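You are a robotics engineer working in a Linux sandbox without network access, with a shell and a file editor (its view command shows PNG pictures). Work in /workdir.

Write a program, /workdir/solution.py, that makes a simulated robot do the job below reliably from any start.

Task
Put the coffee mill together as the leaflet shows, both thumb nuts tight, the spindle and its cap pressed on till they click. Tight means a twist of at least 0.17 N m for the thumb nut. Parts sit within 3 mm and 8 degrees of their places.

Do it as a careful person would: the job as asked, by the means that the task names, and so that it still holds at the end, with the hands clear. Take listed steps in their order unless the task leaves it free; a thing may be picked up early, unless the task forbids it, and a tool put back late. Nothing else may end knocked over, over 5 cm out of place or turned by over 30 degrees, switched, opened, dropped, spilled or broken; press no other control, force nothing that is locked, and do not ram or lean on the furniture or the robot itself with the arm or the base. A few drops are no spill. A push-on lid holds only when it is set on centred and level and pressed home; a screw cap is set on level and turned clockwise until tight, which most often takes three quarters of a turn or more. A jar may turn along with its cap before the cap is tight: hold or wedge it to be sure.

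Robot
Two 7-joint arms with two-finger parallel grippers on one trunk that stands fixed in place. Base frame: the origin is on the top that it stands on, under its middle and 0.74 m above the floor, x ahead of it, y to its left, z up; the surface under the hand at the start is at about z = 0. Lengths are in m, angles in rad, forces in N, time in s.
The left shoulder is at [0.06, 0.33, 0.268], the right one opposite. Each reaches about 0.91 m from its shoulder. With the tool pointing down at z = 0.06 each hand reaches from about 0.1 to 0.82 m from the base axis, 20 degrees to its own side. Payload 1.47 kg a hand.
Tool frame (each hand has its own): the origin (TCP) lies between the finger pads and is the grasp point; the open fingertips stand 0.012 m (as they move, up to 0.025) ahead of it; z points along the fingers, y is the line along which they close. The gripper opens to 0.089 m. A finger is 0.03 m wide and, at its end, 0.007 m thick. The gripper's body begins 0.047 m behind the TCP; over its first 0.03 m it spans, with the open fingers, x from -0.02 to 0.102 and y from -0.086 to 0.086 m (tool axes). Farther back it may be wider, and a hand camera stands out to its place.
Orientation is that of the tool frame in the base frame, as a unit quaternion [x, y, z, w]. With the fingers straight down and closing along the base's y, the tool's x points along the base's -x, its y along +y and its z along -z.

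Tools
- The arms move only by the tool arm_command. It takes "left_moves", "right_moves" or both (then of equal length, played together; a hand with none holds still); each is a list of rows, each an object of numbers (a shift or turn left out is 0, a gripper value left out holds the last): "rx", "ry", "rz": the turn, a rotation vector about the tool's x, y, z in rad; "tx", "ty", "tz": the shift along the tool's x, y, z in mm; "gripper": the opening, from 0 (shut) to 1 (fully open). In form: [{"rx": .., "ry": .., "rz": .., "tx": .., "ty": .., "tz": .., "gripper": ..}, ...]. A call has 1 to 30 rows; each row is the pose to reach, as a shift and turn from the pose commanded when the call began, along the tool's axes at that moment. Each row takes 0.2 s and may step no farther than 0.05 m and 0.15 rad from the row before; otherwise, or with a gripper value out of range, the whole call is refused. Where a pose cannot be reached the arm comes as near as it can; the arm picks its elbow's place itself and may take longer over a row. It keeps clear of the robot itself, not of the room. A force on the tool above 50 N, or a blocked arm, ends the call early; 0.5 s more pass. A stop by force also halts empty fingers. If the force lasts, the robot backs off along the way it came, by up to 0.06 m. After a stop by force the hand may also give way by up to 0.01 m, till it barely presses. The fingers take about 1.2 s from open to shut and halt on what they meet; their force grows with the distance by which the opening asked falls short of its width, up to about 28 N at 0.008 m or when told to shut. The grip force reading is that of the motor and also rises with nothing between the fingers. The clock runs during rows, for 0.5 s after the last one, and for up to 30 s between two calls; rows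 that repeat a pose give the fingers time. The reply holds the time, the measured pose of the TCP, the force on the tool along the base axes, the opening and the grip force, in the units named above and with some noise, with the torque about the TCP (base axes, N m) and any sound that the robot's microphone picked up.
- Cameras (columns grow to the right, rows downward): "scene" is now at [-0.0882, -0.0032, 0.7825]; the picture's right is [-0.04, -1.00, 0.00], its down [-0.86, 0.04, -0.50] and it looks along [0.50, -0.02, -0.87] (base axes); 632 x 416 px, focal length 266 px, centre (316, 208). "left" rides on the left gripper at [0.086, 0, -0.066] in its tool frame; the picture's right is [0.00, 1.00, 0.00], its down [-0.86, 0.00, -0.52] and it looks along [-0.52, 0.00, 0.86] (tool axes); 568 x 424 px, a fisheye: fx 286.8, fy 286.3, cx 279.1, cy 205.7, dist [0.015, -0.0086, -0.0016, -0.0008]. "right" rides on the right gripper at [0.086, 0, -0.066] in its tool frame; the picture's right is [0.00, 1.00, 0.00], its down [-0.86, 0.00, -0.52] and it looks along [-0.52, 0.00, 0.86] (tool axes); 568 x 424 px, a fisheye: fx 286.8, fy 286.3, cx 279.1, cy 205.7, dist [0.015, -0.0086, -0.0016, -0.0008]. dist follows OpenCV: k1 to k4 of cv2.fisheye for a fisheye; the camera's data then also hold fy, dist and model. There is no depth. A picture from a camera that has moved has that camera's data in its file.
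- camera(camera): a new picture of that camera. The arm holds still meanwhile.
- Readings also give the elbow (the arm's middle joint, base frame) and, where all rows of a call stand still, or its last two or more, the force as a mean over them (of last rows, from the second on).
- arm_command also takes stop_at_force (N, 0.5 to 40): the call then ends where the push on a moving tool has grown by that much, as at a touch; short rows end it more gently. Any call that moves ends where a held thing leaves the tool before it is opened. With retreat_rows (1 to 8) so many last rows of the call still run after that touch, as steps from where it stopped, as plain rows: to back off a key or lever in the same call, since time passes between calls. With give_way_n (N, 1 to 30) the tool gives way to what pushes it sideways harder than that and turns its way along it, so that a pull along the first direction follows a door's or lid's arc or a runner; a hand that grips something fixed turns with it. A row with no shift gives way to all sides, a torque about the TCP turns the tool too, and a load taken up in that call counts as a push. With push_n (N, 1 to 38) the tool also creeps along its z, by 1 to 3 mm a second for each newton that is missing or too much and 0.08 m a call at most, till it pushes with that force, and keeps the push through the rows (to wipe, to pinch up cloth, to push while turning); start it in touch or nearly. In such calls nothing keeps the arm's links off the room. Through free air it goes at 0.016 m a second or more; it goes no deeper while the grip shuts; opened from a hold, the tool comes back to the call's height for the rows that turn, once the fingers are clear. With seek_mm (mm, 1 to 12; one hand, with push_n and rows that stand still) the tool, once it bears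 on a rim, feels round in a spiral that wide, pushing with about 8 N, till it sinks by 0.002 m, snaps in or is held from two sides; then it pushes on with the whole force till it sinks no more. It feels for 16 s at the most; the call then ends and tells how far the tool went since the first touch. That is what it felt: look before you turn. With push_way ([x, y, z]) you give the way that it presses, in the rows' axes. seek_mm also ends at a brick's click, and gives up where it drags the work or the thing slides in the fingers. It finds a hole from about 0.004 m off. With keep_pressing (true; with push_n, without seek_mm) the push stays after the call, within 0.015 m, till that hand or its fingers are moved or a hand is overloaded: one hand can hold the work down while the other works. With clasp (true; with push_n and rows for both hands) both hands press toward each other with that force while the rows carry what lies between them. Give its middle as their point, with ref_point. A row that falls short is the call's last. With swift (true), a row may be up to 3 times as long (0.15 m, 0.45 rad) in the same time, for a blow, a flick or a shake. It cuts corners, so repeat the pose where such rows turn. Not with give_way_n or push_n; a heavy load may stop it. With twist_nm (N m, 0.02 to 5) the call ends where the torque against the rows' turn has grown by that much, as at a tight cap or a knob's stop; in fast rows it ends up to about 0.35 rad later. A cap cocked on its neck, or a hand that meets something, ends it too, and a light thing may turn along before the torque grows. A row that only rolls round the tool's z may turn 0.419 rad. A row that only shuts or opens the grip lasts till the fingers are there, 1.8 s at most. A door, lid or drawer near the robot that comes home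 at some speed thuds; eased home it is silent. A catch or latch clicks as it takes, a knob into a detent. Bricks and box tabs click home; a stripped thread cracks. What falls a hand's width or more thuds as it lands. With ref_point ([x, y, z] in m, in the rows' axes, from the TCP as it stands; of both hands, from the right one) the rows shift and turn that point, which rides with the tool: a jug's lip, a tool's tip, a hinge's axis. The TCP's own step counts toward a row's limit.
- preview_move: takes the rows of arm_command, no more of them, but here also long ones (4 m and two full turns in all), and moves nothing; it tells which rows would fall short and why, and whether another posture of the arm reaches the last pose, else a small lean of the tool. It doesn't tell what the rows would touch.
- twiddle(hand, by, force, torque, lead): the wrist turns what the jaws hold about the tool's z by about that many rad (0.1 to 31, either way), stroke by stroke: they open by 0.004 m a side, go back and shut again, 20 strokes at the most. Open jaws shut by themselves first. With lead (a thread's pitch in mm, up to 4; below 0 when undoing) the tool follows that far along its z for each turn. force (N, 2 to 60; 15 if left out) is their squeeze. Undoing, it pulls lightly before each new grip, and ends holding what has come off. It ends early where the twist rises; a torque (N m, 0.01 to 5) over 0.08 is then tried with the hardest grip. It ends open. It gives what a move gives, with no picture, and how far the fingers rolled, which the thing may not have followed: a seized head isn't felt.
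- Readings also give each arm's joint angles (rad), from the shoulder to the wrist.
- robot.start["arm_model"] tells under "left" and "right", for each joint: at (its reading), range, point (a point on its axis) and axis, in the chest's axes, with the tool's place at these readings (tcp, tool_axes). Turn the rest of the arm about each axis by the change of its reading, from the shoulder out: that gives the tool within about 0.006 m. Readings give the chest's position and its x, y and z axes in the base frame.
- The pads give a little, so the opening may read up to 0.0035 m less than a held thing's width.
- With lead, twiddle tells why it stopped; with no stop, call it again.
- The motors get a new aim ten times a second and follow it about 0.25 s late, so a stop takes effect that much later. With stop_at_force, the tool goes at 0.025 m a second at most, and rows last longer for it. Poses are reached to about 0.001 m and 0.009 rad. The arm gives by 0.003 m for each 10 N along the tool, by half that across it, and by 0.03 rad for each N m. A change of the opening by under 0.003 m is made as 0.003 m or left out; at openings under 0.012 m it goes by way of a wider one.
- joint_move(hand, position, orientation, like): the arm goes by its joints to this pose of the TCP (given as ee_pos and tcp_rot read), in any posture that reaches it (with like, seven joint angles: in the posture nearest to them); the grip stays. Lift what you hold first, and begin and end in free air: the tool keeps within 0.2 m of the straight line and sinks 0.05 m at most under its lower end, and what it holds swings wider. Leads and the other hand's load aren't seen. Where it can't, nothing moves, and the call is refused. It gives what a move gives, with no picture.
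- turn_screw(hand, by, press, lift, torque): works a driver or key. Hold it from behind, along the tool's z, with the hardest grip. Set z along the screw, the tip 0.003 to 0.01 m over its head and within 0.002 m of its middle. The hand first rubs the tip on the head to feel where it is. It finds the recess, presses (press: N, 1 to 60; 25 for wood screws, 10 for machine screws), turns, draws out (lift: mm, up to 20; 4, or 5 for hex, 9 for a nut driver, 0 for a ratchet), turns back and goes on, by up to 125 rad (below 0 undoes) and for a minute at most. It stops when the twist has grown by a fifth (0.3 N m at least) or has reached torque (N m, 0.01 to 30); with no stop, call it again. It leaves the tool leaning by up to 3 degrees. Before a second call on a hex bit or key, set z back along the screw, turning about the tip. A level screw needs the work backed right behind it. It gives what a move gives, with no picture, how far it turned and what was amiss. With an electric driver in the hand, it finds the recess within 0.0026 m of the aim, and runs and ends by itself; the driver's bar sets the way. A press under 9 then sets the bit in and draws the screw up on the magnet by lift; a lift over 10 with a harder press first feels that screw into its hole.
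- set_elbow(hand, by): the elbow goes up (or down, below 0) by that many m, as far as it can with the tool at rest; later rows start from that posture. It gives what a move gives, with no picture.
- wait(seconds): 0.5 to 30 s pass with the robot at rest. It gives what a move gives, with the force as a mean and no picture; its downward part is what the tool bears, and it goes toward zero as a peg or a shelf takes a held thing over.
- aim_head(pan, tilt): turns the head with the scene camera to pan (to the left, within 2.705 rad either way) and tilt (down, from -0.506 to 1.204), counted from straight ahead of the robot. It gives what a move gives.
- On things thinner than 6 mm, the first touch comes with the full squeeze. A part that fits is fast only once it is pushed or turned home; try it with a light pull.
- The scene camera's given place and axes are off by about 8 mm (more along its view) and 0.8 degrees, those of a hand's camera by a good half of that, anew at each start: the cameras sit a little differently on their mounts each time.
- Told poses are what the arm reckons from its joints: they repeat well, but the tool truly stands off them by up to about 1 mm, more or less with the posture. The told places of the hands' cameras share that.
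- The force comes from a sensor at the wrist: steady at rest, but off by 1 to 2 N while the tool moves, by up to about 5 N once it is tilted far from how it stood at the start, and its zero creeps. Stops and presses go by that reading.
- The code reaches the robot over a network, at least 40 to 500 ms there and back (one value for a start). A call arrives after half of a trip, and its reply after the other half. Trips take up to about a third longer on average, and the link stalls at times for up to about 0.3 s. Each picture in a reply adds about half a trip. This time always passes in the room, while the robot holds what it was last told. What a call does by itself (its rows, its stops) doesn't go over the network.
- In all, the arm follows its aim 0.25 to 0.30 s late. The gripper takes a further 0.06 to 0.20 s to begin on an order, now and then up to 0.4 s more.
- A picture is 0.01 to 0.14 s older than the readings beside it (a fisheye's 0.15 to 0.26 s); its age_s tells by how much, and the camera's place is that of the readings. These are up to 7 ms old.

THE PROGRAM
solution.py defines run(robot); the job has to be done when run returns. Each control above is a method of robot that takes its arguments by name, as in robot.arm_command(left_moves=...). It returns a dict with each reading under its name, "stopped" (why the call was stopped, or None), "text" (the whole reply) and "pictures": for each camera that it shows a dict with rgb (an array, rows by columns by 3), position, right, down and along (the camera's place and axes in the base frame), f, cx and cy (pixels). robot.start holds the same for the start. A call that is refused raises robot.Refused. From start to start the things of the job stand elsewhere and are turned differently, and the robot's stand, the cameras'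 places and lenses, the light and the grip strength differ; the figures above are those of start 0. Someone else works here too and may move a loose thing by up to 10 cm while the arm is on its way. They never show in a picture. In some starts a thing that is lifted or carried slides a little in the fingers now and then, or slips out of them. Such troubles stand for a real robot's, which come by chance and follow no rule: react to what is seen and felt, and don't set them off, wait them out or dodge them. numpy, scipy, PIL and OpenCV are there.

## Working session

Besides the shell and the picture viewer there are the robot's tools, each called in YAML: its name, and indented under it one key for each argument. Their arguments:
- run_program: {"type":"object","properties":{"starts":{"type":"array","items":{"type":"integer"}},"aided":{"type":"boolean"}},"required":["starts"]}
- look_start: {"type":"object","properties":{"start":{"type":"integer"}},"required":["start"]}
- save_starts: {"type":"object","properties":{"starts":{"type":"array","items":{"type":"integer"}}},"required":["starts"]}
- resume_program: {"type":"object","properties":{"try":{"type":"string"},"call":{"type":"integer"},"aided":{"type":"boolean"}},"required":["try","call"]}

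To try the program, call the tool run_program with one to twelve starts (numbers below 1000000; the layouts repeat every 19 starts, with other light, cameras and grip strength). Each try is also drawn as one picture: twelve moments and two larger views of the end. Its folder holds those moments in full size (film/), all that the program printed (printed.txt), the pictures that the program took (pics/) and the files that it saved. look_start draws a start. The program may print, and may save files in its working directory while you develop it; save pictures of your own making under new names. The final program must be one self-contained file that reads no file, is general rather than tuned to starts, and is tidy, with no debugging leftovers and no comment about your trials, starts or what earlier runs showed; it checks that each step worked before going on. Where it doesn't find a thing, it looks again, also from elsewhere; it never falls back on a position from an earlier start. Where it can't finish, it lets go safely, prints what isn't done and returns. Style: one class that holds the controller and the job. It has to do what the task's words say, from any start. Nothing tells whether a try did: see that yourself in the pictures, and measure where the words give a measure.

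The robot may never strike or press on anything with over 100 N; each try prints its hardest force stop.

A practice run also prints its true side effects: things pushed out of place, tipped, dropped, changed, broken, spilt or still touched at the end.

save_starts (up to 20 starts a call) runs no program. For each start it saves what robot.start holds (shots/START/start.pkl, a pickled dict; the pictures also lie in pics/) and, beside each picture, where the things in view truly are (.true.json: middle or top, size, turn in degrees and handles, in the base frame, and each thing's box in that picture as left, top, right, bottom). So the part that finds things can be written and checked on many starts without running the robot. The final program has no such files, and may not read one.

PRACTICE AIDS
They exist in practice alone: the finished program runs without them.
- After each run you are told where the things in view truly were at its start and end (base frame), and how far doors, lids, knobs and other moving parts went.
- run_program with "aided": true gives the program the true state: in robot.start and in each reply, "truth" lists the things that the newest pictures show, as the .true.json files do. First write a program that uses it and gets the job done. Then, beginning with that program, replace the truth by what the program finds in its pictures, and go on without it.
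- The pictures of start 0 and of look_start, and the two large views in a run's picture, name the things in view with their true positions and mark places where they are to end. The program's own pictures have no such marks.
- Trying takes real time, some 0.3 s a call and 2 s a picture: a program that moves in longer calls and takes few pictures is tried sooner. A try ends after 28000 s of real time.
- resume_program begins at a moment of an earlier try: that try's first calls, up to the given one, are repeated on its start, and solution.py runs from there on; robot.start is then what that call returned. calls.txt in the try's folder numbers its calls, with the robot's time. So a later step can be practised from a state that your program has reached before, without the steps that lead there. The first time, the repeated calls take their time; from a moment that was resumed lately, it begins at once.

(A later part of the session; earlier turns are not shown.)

```bash
cd /workdir && cat src/g_motion.py src/h_find.py
```

```text
class Trouble(Exception):
    """A step did not go as it should."""


class NoWay(Trouble):
    """The arm cannot get there."""


class MillAssembler:
    """Drives the robot and puts the coffee mill together."""

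    def __init__(self, robot):
        self.robot = robot
        self.now = robot.start
        self.mount = dict.fromkeys(HANDS, MOUNT)
        self.wood = {}
        self.chance = np.random.default_rng(0)
        self.room = FLOOR
        self.fixtures = []
        self.boards = []
        self.stands = []
        self.unseen = slabs(((-100, 900), (-900, 900), (0, 150)))
        self.barred = []
        self.case = None
        self.case_in_doubt = False
        self.loose = []
        self.last_seen = {}
        self.doubts = []
        self.set_aside = set()
        self.built = {}
        self.held = dict.fromkeys(HANDS)
        self.busy = HANDS[0]
        self.snapped = False

    # ------------------------------------------------------------ readings and plain moves

    def call(self, control, **arguments):
        """Uses a control, and heeds what was heard and whether a held part is still there."""
        try:
            reply = getattr(self.robot, control)(**arguments)
        except self.robot.Refused as refusal:
            raise NoWay(str(refusal)) from None
        if "left_ee_pos" not in reply:
            return reply
        self.now, heard = reply, str(reply.get("heard"))
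        self.snapped |= "snap" in heard or "click" in heard
        if "pop" in heard:
            self.snapped = False
            for name in {"spindle", "cap"} & set(self.built):
                self.built[name].home = False
        for hand, part in self.held.items():
            if part and (self.opening(hand) < part.grip.width - 5 or "left the tool" in str(reply["stopped"])):
                self.held[hand] = None
                self.last_seen[part.kind] = self.tool(hand)[:3, 3]
                self.set_fingers(hand, part.grip.width + 4)
                raise Trouble("the " + part.kind + " slipped out of the fingers")
        return reply

    def tool(self, hand):
        return pose(1000 * np.array(self.now[hand + "_ee_pos"]),
                    Rotation.from_quat(self.now[hand + "_tcp_rot"]).as_matrix())

    def joints(self, hand):
        return np.array(self.now[hand + "_joint angles"])

    def opening(self, hand):
        return 1000 * self.now[hand + "_opening"]

    def force(self, hand):
        return np.array(self.now[hand + "_ft_force"])

    def is_at(self, hand, goal, within=3.0):
        step = step_between(self.tool(hand), goal)
        return length(step[:3]) < within and length(step[3:]) < 0.03

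    def follow(self, hand, poses, **options):
        """Moves through poses, one to a row where they are near enough; tells whether it got to the last."""
        way = [self.tool(hand)]
        for T in poses:
            step = step_between(way[-1], T)
            count = int(max(length(step[:3]) / 40, length(step[3:]) / 0.12)) + 1
            way += [nudged(way[-1], step * (k + 1) / count) for k in range(count)]
        for first in range(1, len(way), 30):
            stretch = way[first:first + 30]
            rows = [dict(zip(("tx", "ty", "tz", "rx", "ry", "rz"), step_between(self.tool(hand), T).tolist()))
                    for T in stretch]
            reply = self.call("arm_command", **{hand + "_moves": rows}, **options)
            if "out of reach" in reply["text"] and not self.is_at(hand, stretch[-1], 1.8):
                self.barred.append((hand, stretch[-1]))
            if reply["stopped"] or not self.is_at(hand, stretch[-1], 5):
                return False
        return True

    def glide(self, hand, goal, pace=35.0, **options):
        """Moves straight to goal by pace millimetres a row."""
        return self.follow(hand, line(self.tool(hand), goal, pace)[1:], **options)

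    def lift(self, hand, by, pace=20.0, **options):
        return self.glide(hand, shifted(self.tool(hand), by * EZ), pace, **options)

    def set_fingers(self, hand, opening):
        self.call("arm_command", **{hand + "_moves": [{"gripper": float(np.clip(opening / WIDEST, 0, 1))}]})

    # ------------------------------------------------------------ ways through the room

    def mill(self, without=()):
        """The case and the parts on it, as obstacles."""
        if self.case is None:
            return []
        return [moved(part_body("case"), self.case)] + [
            moved(part_body(part.kind), self.case @ part.pose)
            for name, part in self.built.items() if name not in without]

    def loose_bodies(self, without=()):
        return [moved(part_body(p.kind), p.pose) for p in self.loose if not any(p is w for w in without)]

    def things(self, without=()):
        """All that stands on the table."""
        return [*self.fixtures, *FRAME, *self.mill(), *self.loose_bodies(without)]

    def obstacles(self, hand, without=(), parked=True):
        """What a hand has to keep off, with the other arm at its rest or else where it now is."""
        other = other_hand(hand)
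        tools, balls, radii = arm_frames(other, rest_joints(other) if parked else self.joints(other))
        balls = [*zip(balls[0], radii + 25), *((apply(tools[0], at), 75) for at in ((0, 0, -45), (50, 0, -95)))]
        arm = body([tube((-r, r), r, "robot", frame=pose(at)) for at, r in balls], 60)
        return [*self.room, *self.unseen, *self.fixtures, *KEEP_OFF[hand], *self.mill(), arm,
                *self.loose_bodies(without)]

    def arm_is_clear(self, hand, joints, obstacles):
        """Which rows of joint angles keep the arm off the obstacles and off its own foot."""
        _, balls, radii = arm_frames(hand, joints)
        own = KEEP_OFF[hand][0]
        clear = np.all(depth_in_any(own.solids, balls[:, 4:]) < -radii[4:], 1)
        low, high = balls.min((0, 1)) - 90, balls.max((0, 1)) + 90
        for o in obstacles:
            if o is not own and np.all(o.low < high) and np.all(o.high > low):
                clear &= np.all(depth_in_any(o.solids, balls) < -radii - 8, 1)
        return clear

    def is_barred(self, hand, T):
        """Whether the hand has lately failed to get to a pose like this."""
        return any(h == hand and length(step_between(B, T) / np.repeat([60, 0.4], 3)) < 1 for h, B in self.barred)

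    def posture(self, hand, poses, obstacles):
        """The best joint angles at the first pose from which the arm can go on through the others.

        Gives them with their awkwardness, or None.
        """
        later = cost = None
        for T in poses[::-1]:
            q = [] if self.is_barred(hand, T) else postures(hand, T)
            q = q[self.arm_is_clear(hand, q, obstacles)] if len(q) else q
            if not len(q):
                return None
            tight = np.maximum(0, 0.45 - np.minimum(q - JOINT_LOW, JOINT_HIGH - q))
            own = 0.5 * q[:, 2] ** 2 + 0.25 * q[:, 4] ** 2 + 12 * (tight ** 2).sum(1) + 1.5 * (q[:, 5] < 0)
            own = own / len(poses)
            if later is not None:
                change = length(q[:, None] - later)
                own += np.min(np.where(change < 1.3, 0.3 * change ** 2 + cost, np.inf), 1)
            later, cost = q, own
        best = np.argmin(cost + 0.02 * length(later - self.joints(hand)))
        return Record(joints=later[best], cost=cost[best]) if np.isfinite(cost[best]) else None

    def load(self, hand):
        """The hand and what it holds, as one body in the tool's frame."""
        own, part = hand_body(round(self.opening(hand))), self.held[hand]
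        return joined(own, moved(part_body(part.kind), part.hold)) if part else own

    def swing_is_clear(self, hand, start, end, obstacles, gap=15):
        """Whether a swing of the joints keeps clear, and keeps near the straight way as joint_move demands."""
        way = np.linspace(start, end, int(np.abs(end - start).max() / 0.08) + 3)
        tools = arm_frames(hand, way)[0]
        places = tools[:, :3, 3]
        stray = length(places[:, None] - np.linspace(places[0], places[-1], 20)).min(1).max()
        return (stray < 190 and places[:, 2].min() > places[[0, -1], 2].min() - 45
                and self.arm_is_clear(hand, way[1:], obstacles).all()
                and clearance(self.load(hand), tools, obstacles, gap) >= gap)

    def swing_to(self, hand, goal, joints):
        try:
            reply = self.call("joint_move", hand=hand, position=(goal[:3, 3] / 1000).tolist(),
                              orientation=Rotation.from_matrix(goal[:3, :3]).as_quat().tolist(),
                              like=joints.tolist())
        except NoWay:
            return False
        if reply["stopped"]:
            raise Trouble("the arm met something on its way")
        return True

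    def route(self, hand, start, end, obstacles, tries):
        """Joint angles to swing through from start to end: straight, or by a waypoint drawn by chance."""
        if not tries:
            return [end] if self.swing_is_clear(hand, start, end, obstacles) else None
        for spread in np.linspace(0.3, 1.5, tries):
            middle = start + self.chance.uniform(0.15, 0.85) * (end - start)
            T = arm_frames(hand, middle)[0][0]
            by = spread * self.chance.normal(size=4)
            at = np.minimum(T[:3, 3] + [80 * by[0] + 30, 70 * by[1], 60 * abs(by[2])], [900, 900, 520])
            via = postures(hand, pose(at, turn(0.7 * by[3] * EZ) @ T[:3, :3]))
            via = via[self.arm_is_clear(hand, via, obstacles)] if len(via) else via
            if len(via):
                via = via[np.argmin(length(via - middle))]
                if (self.swing_is_clear(hand, via, end, obstacles)
                        and self.swing_is_clear(hand, start, via, obstacles)):
                    return [via, end]
        return None

    def travel(self, hand, goal, then=()):
        """Takes the hand over everything to goal, in a posture that also suits the poses after it."""
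        self.park(other_hand(hand))
        self.busy = hand
        if not (self.cross(hand, goal, then) or self.cross(hand, rest_pose(hand)) and self.cross(hand, goal, then)):
            self.barred.append((hand, goal))
            raise NoWay("no way for the arm")

    def cross(self, hand, goal, then=()):
        """Rises no more than it must, swings across and comes down."""
        obstacles, load = self.obstacles(hand, parked=False), self.load(hand)
        for tries, height in itertools.product((0, 14), (0, 100, 140, 180, 220, 260, 300, 350)):
            here, joints = self.tool(hand), self.joints(hand)
            end = way_out(load, goal, height, obstacles)
            start = None if end is None else way_out(load, here, height, obstacles)
            plan = start is not None and self.posture(hand, [*line(end, goal, 80)[:-1], goal, *then], obstacles)
            if not plan:
                continue
            risen = joints[None] if self.is_at(hand, start) else np.r_[postures(hand, start), [joints + 1]]
            stops = self.route(hand, risen[np.argmin(length(risen - joints))], plan.joints, obstacles, tries)
            if not stops:
                continue
            if not self.is_at(hand, start):
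                self.glide(hand, start)
                if not self.swing_is_clear(hand, self.joints(hand), stops[0], obstacles, 8):
                    continue
            if (all(self.swing_to(hand, arm_frames(hand, via)[0][0], via) for via in stops[:-1])
                    and self.swing_to(hand, end, plan.joints)):
                return self.is_at(hand, goal) or self.glide(hand, goal)
        return False

    def park(self, hand, height=460):
        rest = rest_pose(hand, height)
        if self.is_at(hand, rest, 10) or self.cross(hand, rest):
            return
        self.rise(hand)
        self.draw_in(hand)
        if not (self.cross(hand, rest) or self.swing_to(hand, rest, rest_joints(hand))):
            raise NoWay("no way for the arm to its rest")

    def rise(self, hand):
        """Takes a hand straight up over the mill's height, as far as nothing is above it."""
        height = self.tool(hand)[2, 3]
        if height < 230:
            self.lift(hand, 230 - height, stop_at_force=15)

    def draw_in(self, hand):
        """Brings the hand straight toward its shoulder, away from whatever it stands near, and points it down."""
        T = self.tool(hand)
        out = (T[:3, 3] - shoulder(hand)) * [1, 1, 0]
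        T[:3, 3] = shoulder(hand) * [1, 1, 0] + 250 * unit(out) + max(T[2, 3], 300) * EZ
        if self.glide(hand, T) and T[2, 2] > -0.95:
            self.glide(hand, pose(T[:3, 3], swing(T[:3, 2], -EZ) @ T[:3, :3]))

    # ------------------------------------------------------------ taking pictures

    def look(self, hand):
        self.call("wait", seconds=0.5)
        view = make_view(self.call("camera", camera=hand)["pictures"][hand], hand)
        view.tool, view.wood = self.tool(hand), self.wood.get(hand)
        view.camera = view.tool @ self.mount[hand]
        view.blinds = placed(gripper(round(self.opening(hand))), view.tool)
        del view.blinds[1:5]
        return view

    def vantage(self, hand, target, distance, heading, slant, apart=(), subject=()):
        """A tool pose from which the camera sees target, as near as may be to the wished direction.

        heading is the side of the target on which the camera stands and slant its angle from
        straight above; apart lists directions that have been looked from already.
        """
        obstacles, load = self.obstacles(hand), self.load(hand)
        screens = [s for thing in self.things(subject) for s in thing.solids if depth_in(s, target) < -12]
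        options = []
        for turned, tipped, far in itertools.product(np.arange(-180, 180, 20) * DEG,
                                                     np.array([0, -15, 15, -30]) * DEG, (1, 1.2, 1.5, 2)):
            way = np.sin(slant + tipped) * level_way(heading + turned) + np.cos(slant + tipped) * EZ
            alike = sum(max(0, 0.7 - angle_between(way, other)) for other in apart)
            cost = 0.5 * abs(turned) + 2 * abs(tipped) + 3 * (far - 1) + 8 * alike
            options.append((cost, way * distance * far, tool_axes(heading + turned, slant + tipped - 31 * DEG)))
        best = None
        for cost, offset, axes in sorted(options, key=lambda o: o[0]):
            if best and cost > best[0]:
                break
            T = pose(target + offset - axes @ MOUNT[:3, 3], axes)
            if clearance(load, [T, shifted(T, 40 * EZ), shifted(T, 90 * EZ)], obstacles, 17) < 17:
                continue
            plan = self.posture(hand, [T], obstacles)
            if plan and not hidden(screens, target[None], target + offset)[0]:
                if best is None or cost + plan.cost < best[0]:
                    best = cost + plan.cost, T

    def look_at(self, hand, target, distance, heading, slant=31 * DEG, earlier=(), subject=()):
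        """A view of a point, in a list that is empty if the hand gets to no place to look from."""
        target = np.asarray(target, float)
        apart = [view.camera[:3, 3] - target for view in earlier]
        for _ in range(3):
            T = self.vantage(hand, target, distance, heading, slant, apart, subject)
            if T is None:
                break
            with suppress(NoWay):
                self.travel(hand, T)
                return [self.look(hand)]
        return []
    # ------------------------------------------------------------ the room and the case

    def overview(self):
        """A picture of the whole table from the head, with both hands out of the way."""
        for hand in HANDS:
            self.park(hand, 300)
        self.call("aim_head", pan=0.0, tilt=1.08)
        self.call("wait", seconds=0.5)
        view = make_view(self.call("camera", camera="scene")["pictures"]["scene"], "scene")
        view.camera = view.told
        return view

    def find_room(self, view):
        """Finds the table and the leaflet roughly, in the head's picture."""
        found = []
        for kind, ahead, turns_by in (("table", 300, (-2, 0, 2)), ("leaflet", 480, range(-9, 10, 3))):
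            poses = [pose((ahead, 0, 0), turn(EZ * a * DEG)) for a in turns_by]
            rough = best_match([view], SHAPES[kind], poses, grid((160, 260), 7), 1.5)
            found.append(fit([view], SHAPES[kind], rough, sliding(10, 0.05), (4, 2)).pose)
        self.place_room(*found)

    def refine_room(self, views):
        found = []
        for kind, T in (("table", self.table), ("leaflet", self.leaflet)):
            seen = sorted(views, key=lambda v: -len(traces(v, SHAPES[kind], T).points) / length(
                apply(T, SHAPES[kind].hull) - v.camera[:3, 3]).min())[:8]
            poses = [T @ spin(EZ * a * DEG) for a in (-1.5, 0, 1.5)]
            rough = best_match(seen, SHAPES[kind], poses, grid(36, 3), 1.5)
            found.append(fit(seen, SHAPES[kind], rough, sliding(4, 0.02), (4, 2)).pose)
            print("  room", kind, step_between(T, found[-1])[[0, 1, 5]] * [1, 1, 57], found[-1][:2, 3])
        self.place_room(*found)

    def place_room(self, table, leaflet):
        """Sets up the walls, which stand along the table's far and left edges, and the leaflet."""
        self.table, self.leaflet = table, leaflet
        self.room = FLOOR + [moved(slab, pose(table[:3, 3])) for slab in SURROUNDINGS]
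        sheet = block((-3, 60), (-214, 214), (-30, 306), "paper")
        prop = block((60, 195), (-214, 214), (0, 110), "paper")
        self.fixtures[:1] = [moved(body([*placed([sheet], spin(EY * 29.3 * DEG)), prop], 12), leaflet)]

    def spot_case(self, view):
        """The case's rough pose, from the green patch whose edges suit it best."""
        shifts = grid((330, 480), 5) + [350, 0, 0]
        colour = np.log(sample(view.rgb, project(view, (shifts + 45 * EZ).reshape(193, -1, 3))) + 14)
        green = (colour[..., 1] - np.maximum(colour[..., 0], colour[..., 2] - 0.03) > 0.02).astype(np.float32)
        green = cv2.blur(green, (23, 23)).ravel()
        green[apply(inverse(self.leaflet), shifts)[:, 0] > -40] *= 0.5
        at = shifts[np.argmax(green)]
        poses = [pose(at, turn(EZ * a * DEG)) for a in range(0, 180, 5)]
        return best_match([view], SHAPES["case"], poses, grid(30, 3), 0)

    def case_in(self, view, near, reach):
        """The case's pose in one hand's view, near a pose or its quarter turn."""
        poses = [near @ spin(EZ * (a + b) * DEG) for a in (0, 90) for b in range(-9, 10, 3)]
        rough = best_match([view], SHAPES["case"], poses, grid(reach, 3), 1.5)
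        return fit([view], SHAPES["case"], rough, [6, 6, 6, 0.02, 0.02, 0.05], (4, 3, 2))

    def calibrate(self, hand, views):
        """Finds how the hand's camera truly sits, from views of the case from several sides."""
        corners = SHAPES["case"].points[::25]
        seen = [(view, self.case_in(view, self.case, 24)) for view in views]
        marks = []
        for view, found in seen:
            T = found.pose if found.pose[:3, 0] @ self.case[:3, 0] > 0 else found.pose @ spin(EZ * np.pi)
            marks.append(project(view, apply(T, corners)))

        def unpack(x):
            return nudged(self.case, np.r_[x[:2], 0, 0, 0, x[2]]), nudged(np.eye(4), x[3:])

        def misses(x):
            T, error = unpack(x)
            pixels = [project(recamera(view, error), apply(T, corners)) for view in views]
            return np.r_[np.ravel(np.array(pixels) - marks) / 3, x[3:] / LENS_SLACK]

        T, error = unpack(optimize.least_squares(misses, np.zeros(9), loss="soft_l1").x)
        found = fit([recamera(view, error) for view in views], SHAPES["case"], T, sliding(3, 0.02), (3, 2, 2),
                    lens=LENS_SLACK)
        self.mount[hand] = self.mount[hand] @ error @ found.error @ ROUNDING
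        self.case = found.pose
        for view in views:
            view.camera = view.tool @ self.mount[hand]
        return found.support

    def study_case(self, hand):
        """Looks at the case from five sides and sets the hand's camera right by it."""
        middle = self.case[:3, 3] + 60 * EZ
        views = self.look_at(hand, middle, 260, heading_of(middle - shoulder(hand)), 20 * DEG)
        if not views:
            raise Trouble("no place to look at the case from")
        self.case = upright(self.case_in(views[0], self.case, 30).pose)
        for side, slant, distance, aside in ((90, 55, 220, 0), (10, 25, 190, 60), (-90, 55, 220, 0),
                                             (190, 35, 280, -110)):
            side = heading_of(self.case[:3, 0]) + side * DEG
            target = middle + aside * level_way(side + np.pi / 2) - 0.4 * abs(aside) * level_way(side)
            views += self.look_at(hand, target, distance, side, slant * DEG)
        if self.calibrate(hand, views) < 0.25:
            raise Trouble("the case was not seen well")
        return views

    def find_opening(self, views):
        """Turns the case's frame so that its -y is the side where the wall is darker in the middle."""
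        def wall(xs):
            return np.array(list(itertools.product(xs, [-52], (16, 22, 28, 34))))

        patches = wall((-20, -10, 0, 10, 20)), wall((-45, -37, 37, 45))
        shades = []
        for T in (self.case, self.case @ spin(EZ * np.pi)):
            total, weight = -0.2, 1.0
            for view in views:
                middle, flanks = (apply(T, p) for p in patches)
                eye, points = view.camera[:3, 3], np.r_[middle, flanks]
                seen = in_picture(view, project(view, points)) & ~hidden(self.screens(view), points, eye)
                if seen.mean() > 0.7 and length(eye - T[:3, 3]) < 450:
                    tone = tints(sample(view.rgb, project(view, points)[None]))[0, :, 0]
                    inner = np.arange(len(points)) < len(middle)
                    share = 6 * (unit(eye - middle.mean(0)) @ -T[:3, 1]) ** 2
                    total += share * (np.median(tone[seen & inner]) - np.median(tone[seen & ~inner]))
                    weight += share
            edges = sum(agreement(v, SHAPES["case"], T, np.zeros((1, 3)))[0] for v in views)
            print("  opening", round(total / weight, 2), round(weight, 1), round(edges, 2))
            shades.append(total / weight - 2 * edges)
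        if shades[1] < shades[0]:
            self.case = self.case @ spin(EZ * np.pi)
```

```bash
cd /workdir && cat src/i_parts.py src/j_search.py
```

```text
    # ------------------------------------------------------------ finding boards and parts

    def learn_wood(self, views):
        """Takes each camera's picture of the table's wood as the measure for its colours."""
        spots = apply(self.table, grid((300, 450), 25))
        for hand in HANDS:
            pixels = [(view, project(view, spots)) for view in views if view.hand == hand]
            seen = np.concatenate([tints(sample(v.rgb, p[None]))[0, in_picture(v, p, 40)] for v, p in pixels])
            self.wood[hand] = np.median(seen[(seen[:, 1] > 0.03) & (seen[:, 2] < -0.06)], 0)
        for view in views:
            view.wood = self.wood[view.hand]

    def screens(self, view):
        """The solids that may hide a loose part from a view."""
        return view.blinds + [s for o in (*FRAME, *self.fixtures[:1], *self.mill()) for s in o.solids]

    def table_cells(self):
        return apply(self.table, grid((388, 592), 4) + 14 * EZ).reshape(-1, 195, 3)

    def table_map(self, views, stuff):
        """For each cell of the table, the odds that this stuff lies there."""
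        cells = self.table_cells()
        total, weights = 0, 0.01
        for view in views:
            if "cells" not in view.fields:
                eye, pixels, coarse = view.camera[:3, 3], project(view, cells), cells[::3, ::3]
                free = ~hidden(self.screens(view), coarse.reshape(-1, 3), eye).reshape(coarse.shape[:2])
                free = cv2.erode(cv2.resize(free.astype(np.float32), cells.shape[1::-1]), None) > 0.99
                sharpness = (300 * eye[2] / length(cells - eye) ** 2) ** 4
                weight = np.minimum(sharpness, 3) * free * in_picture(view, pixels, 8)
                view.fields["cells"] = np.float32(pixels), np.float32(weight)
            pixels, weight = view.fields["cells"]
            total, weights = total + weight * likeness(view, stuff, pixels), weights + weight
        return total / weights

    def views_of(self, point, views, count):
        """The views that show a point best, from different sides."""
        views = [v for v in views if in_picture(v, project(v, point), 25)]
        around = point + [[0, 0, 0], [9, 9, 0], [-9, 9, 0], [0, -12, 0]]
        views = [v for v in views if not hidden(self.screens(v), around, v.camera[:3, 3]).any()]
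        chosen = []
        while views and len(chosen) < count:
            def cost(view):
                way = view.camera[:3, 3] - point
                alike = sum(max(0, 0.5 - angle_between(way, v.camera[:3, 3] - point)) for v in chosen)
                return length(way) * (1 + alike + max(0, angle_between(way, EZ) - 0.7))
            costs = [cost(view) for view in views]
            if chosen and min(costs) > 620:
                break
            chosen.append(views.pop(int(np.argmin(costs))))
        return chosen

    def find_boards(self, views):
        """Finds the two blue boards, and the parts that are still on their stands."""
        cells = self.table_cells()
        labels, count = ndimage.label(ndimage.binary_opening(self.table_map(views, "blue") > 0.5, iterations=2))
        sizes = ndimage.sum_labels(labels > 0, labels, range(1, count + 1))
        patches = [cells[labels == k + 1, :2] for k in np.argsort(sizes)[::-1][:2] if sizes[k] > 1200]
        if len(patches) == 1 and len(patches[0]) > 4500:
            halves = patches[0][:, 1] > np.median(patches[0][:, 1])
            patches = [patches[0][halves], patches[0][~halves]]
        for patch in patches:
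            (x, y), _, angle = cv2.minAreaRect(patch.astype(np.float32))
            seen = self.views_of(np.array([x, y, 8]), views, 4)
            poses = [pose((x, y, 0), turn(EZ * (angle + a + b) * DEG)) for a in (0, 90) for b in (-4, -2, 0, 2, 4)]
            T = best_match(seen, SHAPES["board"], poses, grid(15, 3), 1.5)
            T = fit(seen, SHAPES["board"], T, sliding(4, 0.03), (4, 2)).pose
            options = []
            for kind, half in itertools.product(STANDS, (0, np.pi)):
                board = T @ spin(EZ * half)
                parts = [self.settle(k, board @ pose(at), views, on_stand=True) for k, at in STANDS[kind].items()]
                score = sum(agreement(v, SHAPES[kind], board, np.zeros((1, 3)))[0] / len(seen) for v in seen)
                options.append((score + 0.3 * max(p.score for p in parts), kind, board, parts))
            _, kind, board, parts = max(options, key=lambda option: option[0])
            self.boards.append(board)
            self.fixtures.append(moved(part_body(kind), board))
            self.stands += [(k, board @ pose(at)) for k, at in STANDS[kind].items()]
            self.loose += [part for part in parts if part.score > 0.5]

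    def on_stands(self, kinds, views):
        """Parts of these kinds as they would be if they were on their stands."""
        return [self.settle(kind, T, views, on_stand=True) for kind, T in self.stands if kind in kinds]

    def rested(self, kind, T):
        """A pose that is all but resting on flat ground, made to rest on it."""
        thing, axis = SHAPES[kind], T[:3, 2]
        if np.ptp(self.ground(apply(T, thing.hull))):
            return T
        if abs(axis[2]) < 0.08 and kind != "grip":
            T = pose(apply(T, thing.middle), swing(axis, axis * [1, 1, 0]) @ T[:3, :3]) @ pose(-thing.middle)
        hull = apply(T, thing.hull)
        gap = hull[:, 2].min() - self.ground(hull[0])
        return shifted(T, -gap * EZ) if abs(gap) < 4.5 else T

    def settle(self, kind, T, views, on_stand=False):
        """A part as the views show it near a pose; one that is all but level is taken as level."""
        thing = SHAPES[kind]
        views = self.views_of(apply(T, thing.middle), views, 4)
        if not views:
            return Record(kind=kind, pose=T, score=0.0, views=[], level=False, sure=False)
        about = 1e-4 if thing.round else 0.15
        level, doubt = on_stand, 0.2 * (len(views) == 1) - 0.15 * on_stand
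        if not on_stand:
            T = fit(views, thing, T, [4, 4, 3, 0.25, 0.25, about], (4, 3, 2)).pose
            T = T @ end_over_end(kind) if kind in SAME_BOTH_ENDS and T[2, 2] < 0 else T
            hull, tilt = apply(T, thing.hull), angle_between(T[:3, 2], EZ)
            under = self.ground(hull)
            play = 0.05 if np.ptp(under) else 0.085 if kind == "crank" else 0.3
            level = tilt < play and abs(hull[:, 2].min() - under.max()) < 4.5
            if level:
                T = pose(apply(T, thing.middle), upright(T)[:3, :3]) @ pose(-thing.middle)
                T[2, 3] = under.max()
            else:
                steady = np.ptp(under) > 0 or kind == "crank" or tilt > 2.9 or abs(tilt - np.pi / 2) < 0.35
                doubt += (0.04 if steady else 0.15) + 0.05 * max(0, abs((hull[:, 2] - under).min()) - 1.2)
                if thing.round:
                    T = pose(T[:3, 3], turn(EZ * heading_of(T[:3, 2])) @ turn(EY * tilt))
        if level:
            T = fit(views, thing, T, sliding(2.5, about / 3), (3, 2)).pose
        score = float(rating(views, kind, T)[0] - doubt)
        score -= 0.2 * sum(k == kind and length(at - apply(T, thing.middle)) < 25 for k, at in self.doubts)
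        return Record(kind=kind, pose=T if level else self.rested(kind, T), score=score, level=level,
                      views=[] if level else views, sure=on_stand or (level and score > 0.72 and len(views) > 1))

    def match(self, kind, at, views, tilts):
        """The part of this kind, resting on the ground near a point, that suits the views best."""
        thing = SHAPES[kind]
        seen = self.views_of(at, views, 2 + thing.round)
        if not seen:
            return self.settle(kind, pose(at), [])
        found, size = [], length(thing.hull - thing.middle).max()
        for axes in attitudes(kind, tilts):
            T = pose(at, axes) @ pose(-thing.middle)
            shifts, hull = grid(6 + 0.6 * size, 1.8 + size / 40), apply(T, thing.hull[::len(thing.hull) // 40 + 1])
            rests = (self.ground(hull + shifts[:, None]) - hull[:, 2]).max(1)
            shifts[:, 2] = rests if thing.round else (rests + self.ground(at + shifts) - hull[:, 2].min()) / 2
            scores = rating(seen, kind, T, shifts, 0.6 + size / 70)
            found.append((scores.max(), shifted(T, shifts[np.argmax(scores)])))
        chosen = []
        for _, T in sorted(found, key=lambda item: -item[0]):
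            if len(chosen) < 3 and all(length(step_between(T, other)[3:]) > 0.3 for other in chosen):
                chosen.append(T)
        return max((self.settle(kind, T, views) for T in chosen), key=lambda part: part.score)

    def candidates(self, kind, views, count):
        """Points where the table shows a patch of a part's stuff and size that nothing known explains."""
        thing, cells = SHAPES[kind], self.table_cells()
        stuff = thing.solids[0].stuff
        odds = self.table_map(views, stuff)
        if kind == "ring":
            odds = np.maximum(odds, self.table_map(views, "dark"))
        x, y, _ = np.moveaxis(apply(inverse(self.leaflet), cells), -1, 0)
        odds[(np.abs(y) < 222) & (np.abs(x - 20) < 30)] = 0
        for known in self.loose:
            hull = apply(known.pose, SHAPES[known.kind].hull)
            if known.kind != "spindle" or not known.level:
                marks = apply(inverse(self.table), hull)[:, :2] / 4 + np.array(odds.shape[::-1]) // 2
                cv2.fillConvexPoly(odds, cv2.convexHull(marks.round().astype(np.int32)), 0)
        size = max(thing.solids[0].half[1], 7) / 4
        odds[:5] = odds[-5:] = odds[:, -5:] = 0
        response = cv2.GaussianBlur(odds, (0, 0), 0.6 * size) - cv2.GaussianBlur(odds, (0, 0), 1.8 * size)
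        if thing.round and kind != "spindle":
            xx, xy, yy = (ndimage.gaussian_filter(odds, 0.8 * size, order) for order in ((0, 2), (1, 1), (2, 0)))
            response -= 0.5 * size ** 2 * np.hypot(xx - yy, 2 * xy)
        for _ in range(count):
            best = np.unravel_index(np.argmax(response), response.shape)
            if response[best] > 0.04:
                yield cells[best]
            response[length(cells - cells[best]) < 6 * size + 12] = 0

    def missing(self):
        kinds = [step.kind for name, step in STEPS.items() if name not in self.built]
        for part in (*self.loose, *filter(None, self.held.values())):
            if part.kind in kinds:
                kinds.remove(part.kind)
        return kinds

    def admit(self, parts, least):
        """Takes the best of the parts found as known, if they are missed and stand in no other's place."""
        for part in sorted(parts, key=lambda p: -p.score):
            inside = apply(part.pose, np.concatenate(list(innards(part.kind).values())))
            taken = any(length(middle_of(p) - middle_of(part)) < 16
                        or np.mean(depth_in_any(placed(SHAPES[p.kind].solids, p.pose), inside) > 0) > 0.2
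                        for p in self.loose)
            if part.score > least and part.kind in self.missing() and not taken:
                self.loose.append(part)

    def find_parts(self, views):
        """Looks for the missing parts in the views: first standing as they should, then any way round."""
        found = []
        for kind in sorted(set(self.missing()), key=lambda k: SHAPES[k].round):
            found += [self.match(kind, at, views, (0,)) for at in self.candidates(kind, views, 3 + (kind == "nut"))]
        self.admit(found, 0.78)
        found += self.on_stands(self.missing(), views)
        for kind in sorted(set(self.missing())):
            for at in self.candidates(kind, views, 4):
                found += [self.match(kind, at, views, tilts) for tilts in ((0,), odd_tilts(kind))]
        self.admit(found, 0.5)
        print("  known", [(p.kind, round(p.score, 2), round(angle_between(p.pose[:3, 2], EZ) / DEG)) for p in self.loose if not p.sure], "missing", self.missing())
    # ------------------------------------------------------------ searching

    def scan(self, hand, places):
        """Views from above of places on the hand's side of the table."""
        return [view for x, y, heading, slant in places for view in self.look_at(
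            hand, (x, y * SIDE[hand], 0), 320, heading * DEG * SIDE[hand], slant * DEG)]

    def survey(self):
        """Finds the room, the case, the boards and the parts."""
        self.case, self.fixtures, self.boards, self.stands, self.loose = None, [], [], [], []
        for hand in HANDS:
            self.draw_in(hand)
        view = self.overview()
        self.find_room(view)
        self.case = self.spot_case(view)
        views = []
        for hand in HANDS:
            views += self.study_case(hand) + self.scan(hand, MAIN_PLACES)
        self.refine_room(views)
        self.find_opening(views)
        self.learn_wood(views)
        self.find_boards(views)
        self.find_parts(views)
        self.unseen = []

    def look_round(self, point, distance, slant, count, subject=()):
        """Views of a point from different sides, by the hand that is nearer to it."""
        views = []
        for hand in sorted(HANDS, key=lambda h: length(shoulder(h) - point) + 400 * bool(self.held[h])):
            while len(views) < count:
                heading = heading_of(point - shoulder(hand)) + (-0.9, 0.9, 2.5)[len(views) % 3]
                more = self.look_at(hand, point, distance, heading, slant * DEG, views, subject)
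                if not more:
                    break
                views += more
        return views

    def lose(self, part):
        self.loose = [p for p in self.loose if p is not part]
        self.last_seen[part.kind] = middle_of(part)

    def doubt(self, part):
        """Makes it less likely that what was taken for a part is taken for it again."""
        self.doubts.append((part.kind, middle_of(part)))
        part.sure = False

    def fetch(self, name):
        """The loose part for a step; one that is missing is sought where it last was, then everywhere."""
        kind, views = STEPS[name].kind, []
        for places in (None, MAIN_PLACES, FAR_PLACES):
            if any(p.kind == kind for p in self.loose):
                break
            if places:
                views += [view for hand in HANDS for view in self.scan(hand, places)]
            elif kind in self.last_seen:
                views += self.look_round(self.last_seen[kind] * [1, 1, 0], 300, 22, 2)
            if views:
                known = len(self.loose)
                self.find_parts(views)
                for part in self.loose[known:]:
                    part.sure = False
        parts = [p for p in self.loose if p.kind == kind]
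        if not parts:
            self.doubts.clear()
            raise Trouble("the " + kind + " was not found")
        return min(parts, key=lambda p: (not p.level, length(middle_of(p) - self.case[:3, 3])))

    def inspect(self, part):
        """Looks at a part from near by, to learn for sure what it is and how it lies."""
        at = middle_of(part)
        views = self.look_round(at, 150 + 1.5 * length(SHAPES[part.kind].hull).max(), 35, 3, [part])
        self.lose(part)
        found = [self.settle(part.kind, part.pose, views), *self.on_stands([part.kind], views)]
        stuff = SHAPES[part.kind].solids[0].stuff
        alike = {kind for kind in self.missing() if SHAPES[kind].round and SHAPES[kind].solids[0].stuff == stuff}
        for kind in sorted(alike | {part.kind}):
            found += [self.match(kind, at, views, tilts) for tilts in ((0,), odd_tilts(kind))]
        print("  inspected", [(p.kind, round(p.score, 2), round(angle_between(p.pose[:3, 2], EZ) / DEG)) for p in found])
        best = max(found, key=lambda p: p.score + 0.1 * (p.kind == part.kind))
        best.sure = True
        self.admit([best], 0.45)
        if best.score <= 0.45:
            self.doubt(part)
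```

```bash
cd /workdir && cat src/k_handle.py
```

```text
    # ------------------------------------------------------------ planning a grip

    def site(self, hand, kind, T, way_in, spare, turns=None, without=()):
        """A place where a hand is to close on a part or let it go.

        way_in lists the shifts through which the hand comes, spare the openings beyond the waist
        that it may have, and turns the changes of the part's pose that do as well.
        """
        return Record(hand=hand, pose=T, way_in=way_in, spare=spare, turns=turns or turnings(kind), reach={},
                      obstacles=self.obstacles(hand, without))

    def upright_site(self, hand, kind, T, rise, spare=(9, 5), **options):
        way_in = [h * EZ for h in np.linspace(rise, 0, int(rise / 14) + 2)]
        return self.site(hand, kind, T, way_in, spare, **options)

    def place_site(self, hand, name, without=()):
        step = STEPS[name]
        if name != "drawer":
            return self.upright_site(hand, step.kind, self.seat(name), step.way + HOVER, without=without)
        way_in = [self.case[:3, :3] @ (0, HALF_OUT - out, up)
                  for out, up in ((ALL_OUT, 60), (ALL_OUT, 30), (ALL_OUT, 0), (68, 0), (HALF_OUT, 0))]
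        return self.site(hand, name, self.drawer_at(HALF_OUT), way_in, (9,), without=without)

    def rest_site(self, hand, part, spot, tilt):
        """A site just over a spot, for the part at this tilt and turned any way."""
        thing, poses = SHAPES[part.kind], []
        for side, axis in itertools.product({tilt, -tilt}, [EY, EX] if tilt and not thing.round else [EY]):
            T = spin(axis * side * DEG) @ pose(-thing.middle)
            T[2, 3] += 3 - apply(T, thing.hull)[:, 2].min()
            poses += [pose(spot, turn(EZ * a * DEG)) @ T for a in range(0, 360, 15)]
        return self.upright_site(hand, part.kind, poses[0], 45, (12, 7), without=[part],
                                 turns=[inverse(poses[0]) @ T for T in poses])

    def seat(self, name):
        """The pose in which a part is to sit."""
        return self.case @ (self.built["crank"].pose @ GRIP_SEAT if name == "grip" else STEPS[name].pose)

    def drawer_at(self, out, up=0.0, aside=0.0):
        return self.case @ shifted(STEPS["drawer"].pose, (aside, -out, up))

    def stance(self, site, grip):
        """The best way to stand at a site with this grip, or None."""
        def reached(T):
            poses = [shifted(T, by) for by in (site.way_in[0] + 70 * EZ, site.way_in[0], 0 * EZ)]
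            return T[2, 2] < (0.1 if T[2, 3] > 70 else -0.5) and self.posture(site.hand, poses, site.obstacles)

        goals = [site.pose @ turned @ grip.pose for turned in site.turns]
        if (grip.side, grip.lean) not in site.reach:
            plans = map(reached, goals)
            site.reach[grip.side, grip.lean] = sorted((plan.cost, k) for k, plan in enumerate(plans) if plan)
        best = None
        for awkward, k in site.reach[grip.side, grip.lean]:
            if best and best.cost < awkward + 0.12:
                break
            poses = [shifted(goals[k], by) for by in site.way_in]
            for extra in site.spare:
                opening = round(grip.width + extra)
                load = hand_body(opening)
                if clearance(load, poses[-1:], site.obstacles, 1) < 0.4:
                    continue
                gap = clearance(load, poses, site.obstacles[1:], 8)
                cost = awkward + 0.8 / (max(gap, 0) + 0.6) + 0.04 * (site.spare[0] - extra)
                if (gap >= 0.4 and (best is None or cost < best.cost) and reached(goals[k])
                        and any(way_out(load, poses[0], h, site.obstacles) is not None for h in (220, 300))):
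                    best = Record(cost=cost, turn=site.turns[k], opening=opening, goal=goals[k], first=poses[0])
                if gap > 3:
                    break
        return best

    def plan(self, part, target, choices=None, without=()):
        """The hand and grip with which a part is best taken from where it lies to a site, or None."""
        best = None
        for rank, hand in enumerate(sorted(HANDS, key=lambda h: length(shoulder(h) - part.pose[:3, 3]))):
            source = self.upright_site(hand, part.kind, part.pose, 55, (14, 9, 6), without=without)
            site = target(hand)
            for grip in choices or grips(part.kind):
                cost = grip.cost + 0.4 * rank
                if best and best.cost < cost + 0.3:
                    break
                pick = self.stance(source, grip)
                place = pick and self.stance(site, grip)
                if place and (best is None or cost + pick.cost + place.cost < best.cost):
                    best = Record(cost=cost + pick.cost + place.cost, hand=hand, grip=grip, pick=pick,
                                  end=site.pose @ place.turn, spot=None)
        return best

    def ground(self, points):
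        """The height of the table or board under points."""
        over = [np.all(np.abs(apply(inverse(T), points)[..., :2]) < BOARD.half[:2], -1) for T in self.boards]
        return 2 * BOARD.half[2] * np.any([np.zeros(np.shape(points)[:-1], bool), *over], 0)

    def drawer_path(self):
        """The drawer at places along its way into the case."""
        return [self.drawer_at(out, 0.5) for out in np.linspace(ALL_OUT, 0, 6)]

    def free_spots(self, part):
        """Flat, free places within easy reach where a part could be set down, the best ones first."""
        things, thing = self.things(), SHAPES[part.kind]
        if "drawer" not in self.built:
            things += [moved(part_body("drawer"), T) for T in self.drawer_path()]
        spots = apply(self.table, grid((320, 520), 20))
        gaps = spatial.cKDTree(np.concatenate([t.points[:, :2] for t in things])).query(spots[:, :2])[0]
        gaps -= length(thing.hull - thing.middle).max()
        reach = np.min([length(spots - shoulder(hand) * [1, 1, 0]) for hand in HANDS], 0)
        tall = [s for t in (*self.room, *self.fixtures[:1], *FRAME) for s in t.solids]
        cramped = np.maximum(0, 160 + depth_in_any(tall, spots + 200 * EZ))
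        cost = (length(spots - part.pose[:3, 3]) / 250 + np.abs(reach - 300) / 100 + 40 / np.clip(gaps, 1, 60)
                + np.maximum(0, 190 - length(spots - self.case[:3, 3])) / 50 + cramped / 30)
        x, y, _ = apply(inverse(self.leaflet), spots).T
        cost[(gaps < 8) | (spots[:, 0] < 120) | (x > -50) & (np.abs(y) < 280)] = np.inf
        spots[:, 2] = self.ground(spots)
        for _ in range(6):
            spot = spots[np.argmin(cost)]
            if np.isfinite(cost.min()):
                yield spot
            cost[length(spots - spot) < 90] = np.inf

    def drags(self, part):
        """Shifts by which a part could slide into the open, the best ones first; it is not to roll."""
        things, own = self.things([part]), part_body(part.kind)
        rims = np.concatenate([t.points for t in things])
        rims = spatial.cKDTree(rims[rims[:, 2] > apply(part.pose, own.points)[:, 2].min() + 3, :2])
        solids = [s for t in (*things, *self.room[1:]) for s in t.solids]
        raised, found = shifted(part.pose, 2 * EZ), []
        least = min(clearance(own, [raised], things, 1), 0) - 1
        for heading, distance in itertools.product(range(0, 360, 10), (25, 50, 75, 100)):
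            way = level_way(heading * DEG)
            if clearance(own, line(raised, shifted(raised, distance * way), 8), things, 1) > least:
                end = middle_of(part) + distance * way
                room = min(rims.query(end[:2])[0] / 35, 1) + min(-depth_in_any(solids, end + 65 * EZ) / 100, 1)
                rolling, upsetting = abs(np.cross(part.pose[:3, 2], way)[2]), part.pose[:3, 2] @ way
                found.append((distance / 400 + 0.5 * rolling + 0.1 * upsetting - room, distance * way))
        return [shift for _, shift in sorted(found, key=lambda item: item[0])]

    def plan_aside(self, part, name=None, without=()):
        """A plan to set a part down on a free spot, as near to upright as can be.

        With the name of its step, the spot is one from which it is easily taken on to its seat.
        """
        up, plans = part.pose[2, 2], []
        for tilt in rest_tilts(part.kind, up < -0.5):
            for spot in self.free_spots(part) if up < 0.5 or not tilt else ():
                plan = self.plan(part, lambda hand: self.rest_site(hand, part, spot, tilt),
                                 grips(part.kind, up < -0.5), without)
                if plan:
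                    there = Record(kind=part.kind, pose=upright(plan.end, spot[2]))
                    onward = name and tilt < 45 and self.plan(there, lambda hand: self.place_site(hand, name, [part]))
                    plan.spot, plan.onward = spot, onward.cost if onward else 20
                    if not name or tilt > 45 or plan.onward < 2:
                        return plan
                    plans.append(plan)
            if plans:
                return min(plans, key=lambda plan: plan.cost + plan.onward)
        return None

    def moves(self, name, part):
        """What could be moved next, the best first: the part to its seat, or it or another out of the way."""
        def straight(*without):
            return self.plan(part, lambda hand: self.place_site(hand, name, [part, *without]), without=without)

        others = [p for p in self.loose if p is not part]
        near = [p for p in others if length(middle_of(p) - middle_of(part)) < 100]
        if name == "drawer":
            gaps = [clearance(part_body(name), self.drawer_path(), [moved(part_body(p.kind), p.pose)], 60)
                    for p in others]
            yield from ((p, self.plan_aside(p), None) for p, gap in zip(others, gaps) if gap < 5)
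            near += [p for p, gap in zip(others, gaps) if gap < 60]
        direct = straight()
        aside = (not direct or direct.cost > 4.5) and self.plan_aside(part, name)
        if direct and not (aside and aside.onward < direct.cost - 1.5):
            yield part, direct, name
        elif not direct:
            yield from ((p, self.plan_aside(p), None) for p in near if straight(p))
        yield part, aside, None
        if straight(*near) or self.plan_aside(part, without=near):
            yield from ((p, self.plan_aside(p), None) for p in sorted(near, key=lambda p: p.kind in self.set_aside))
```

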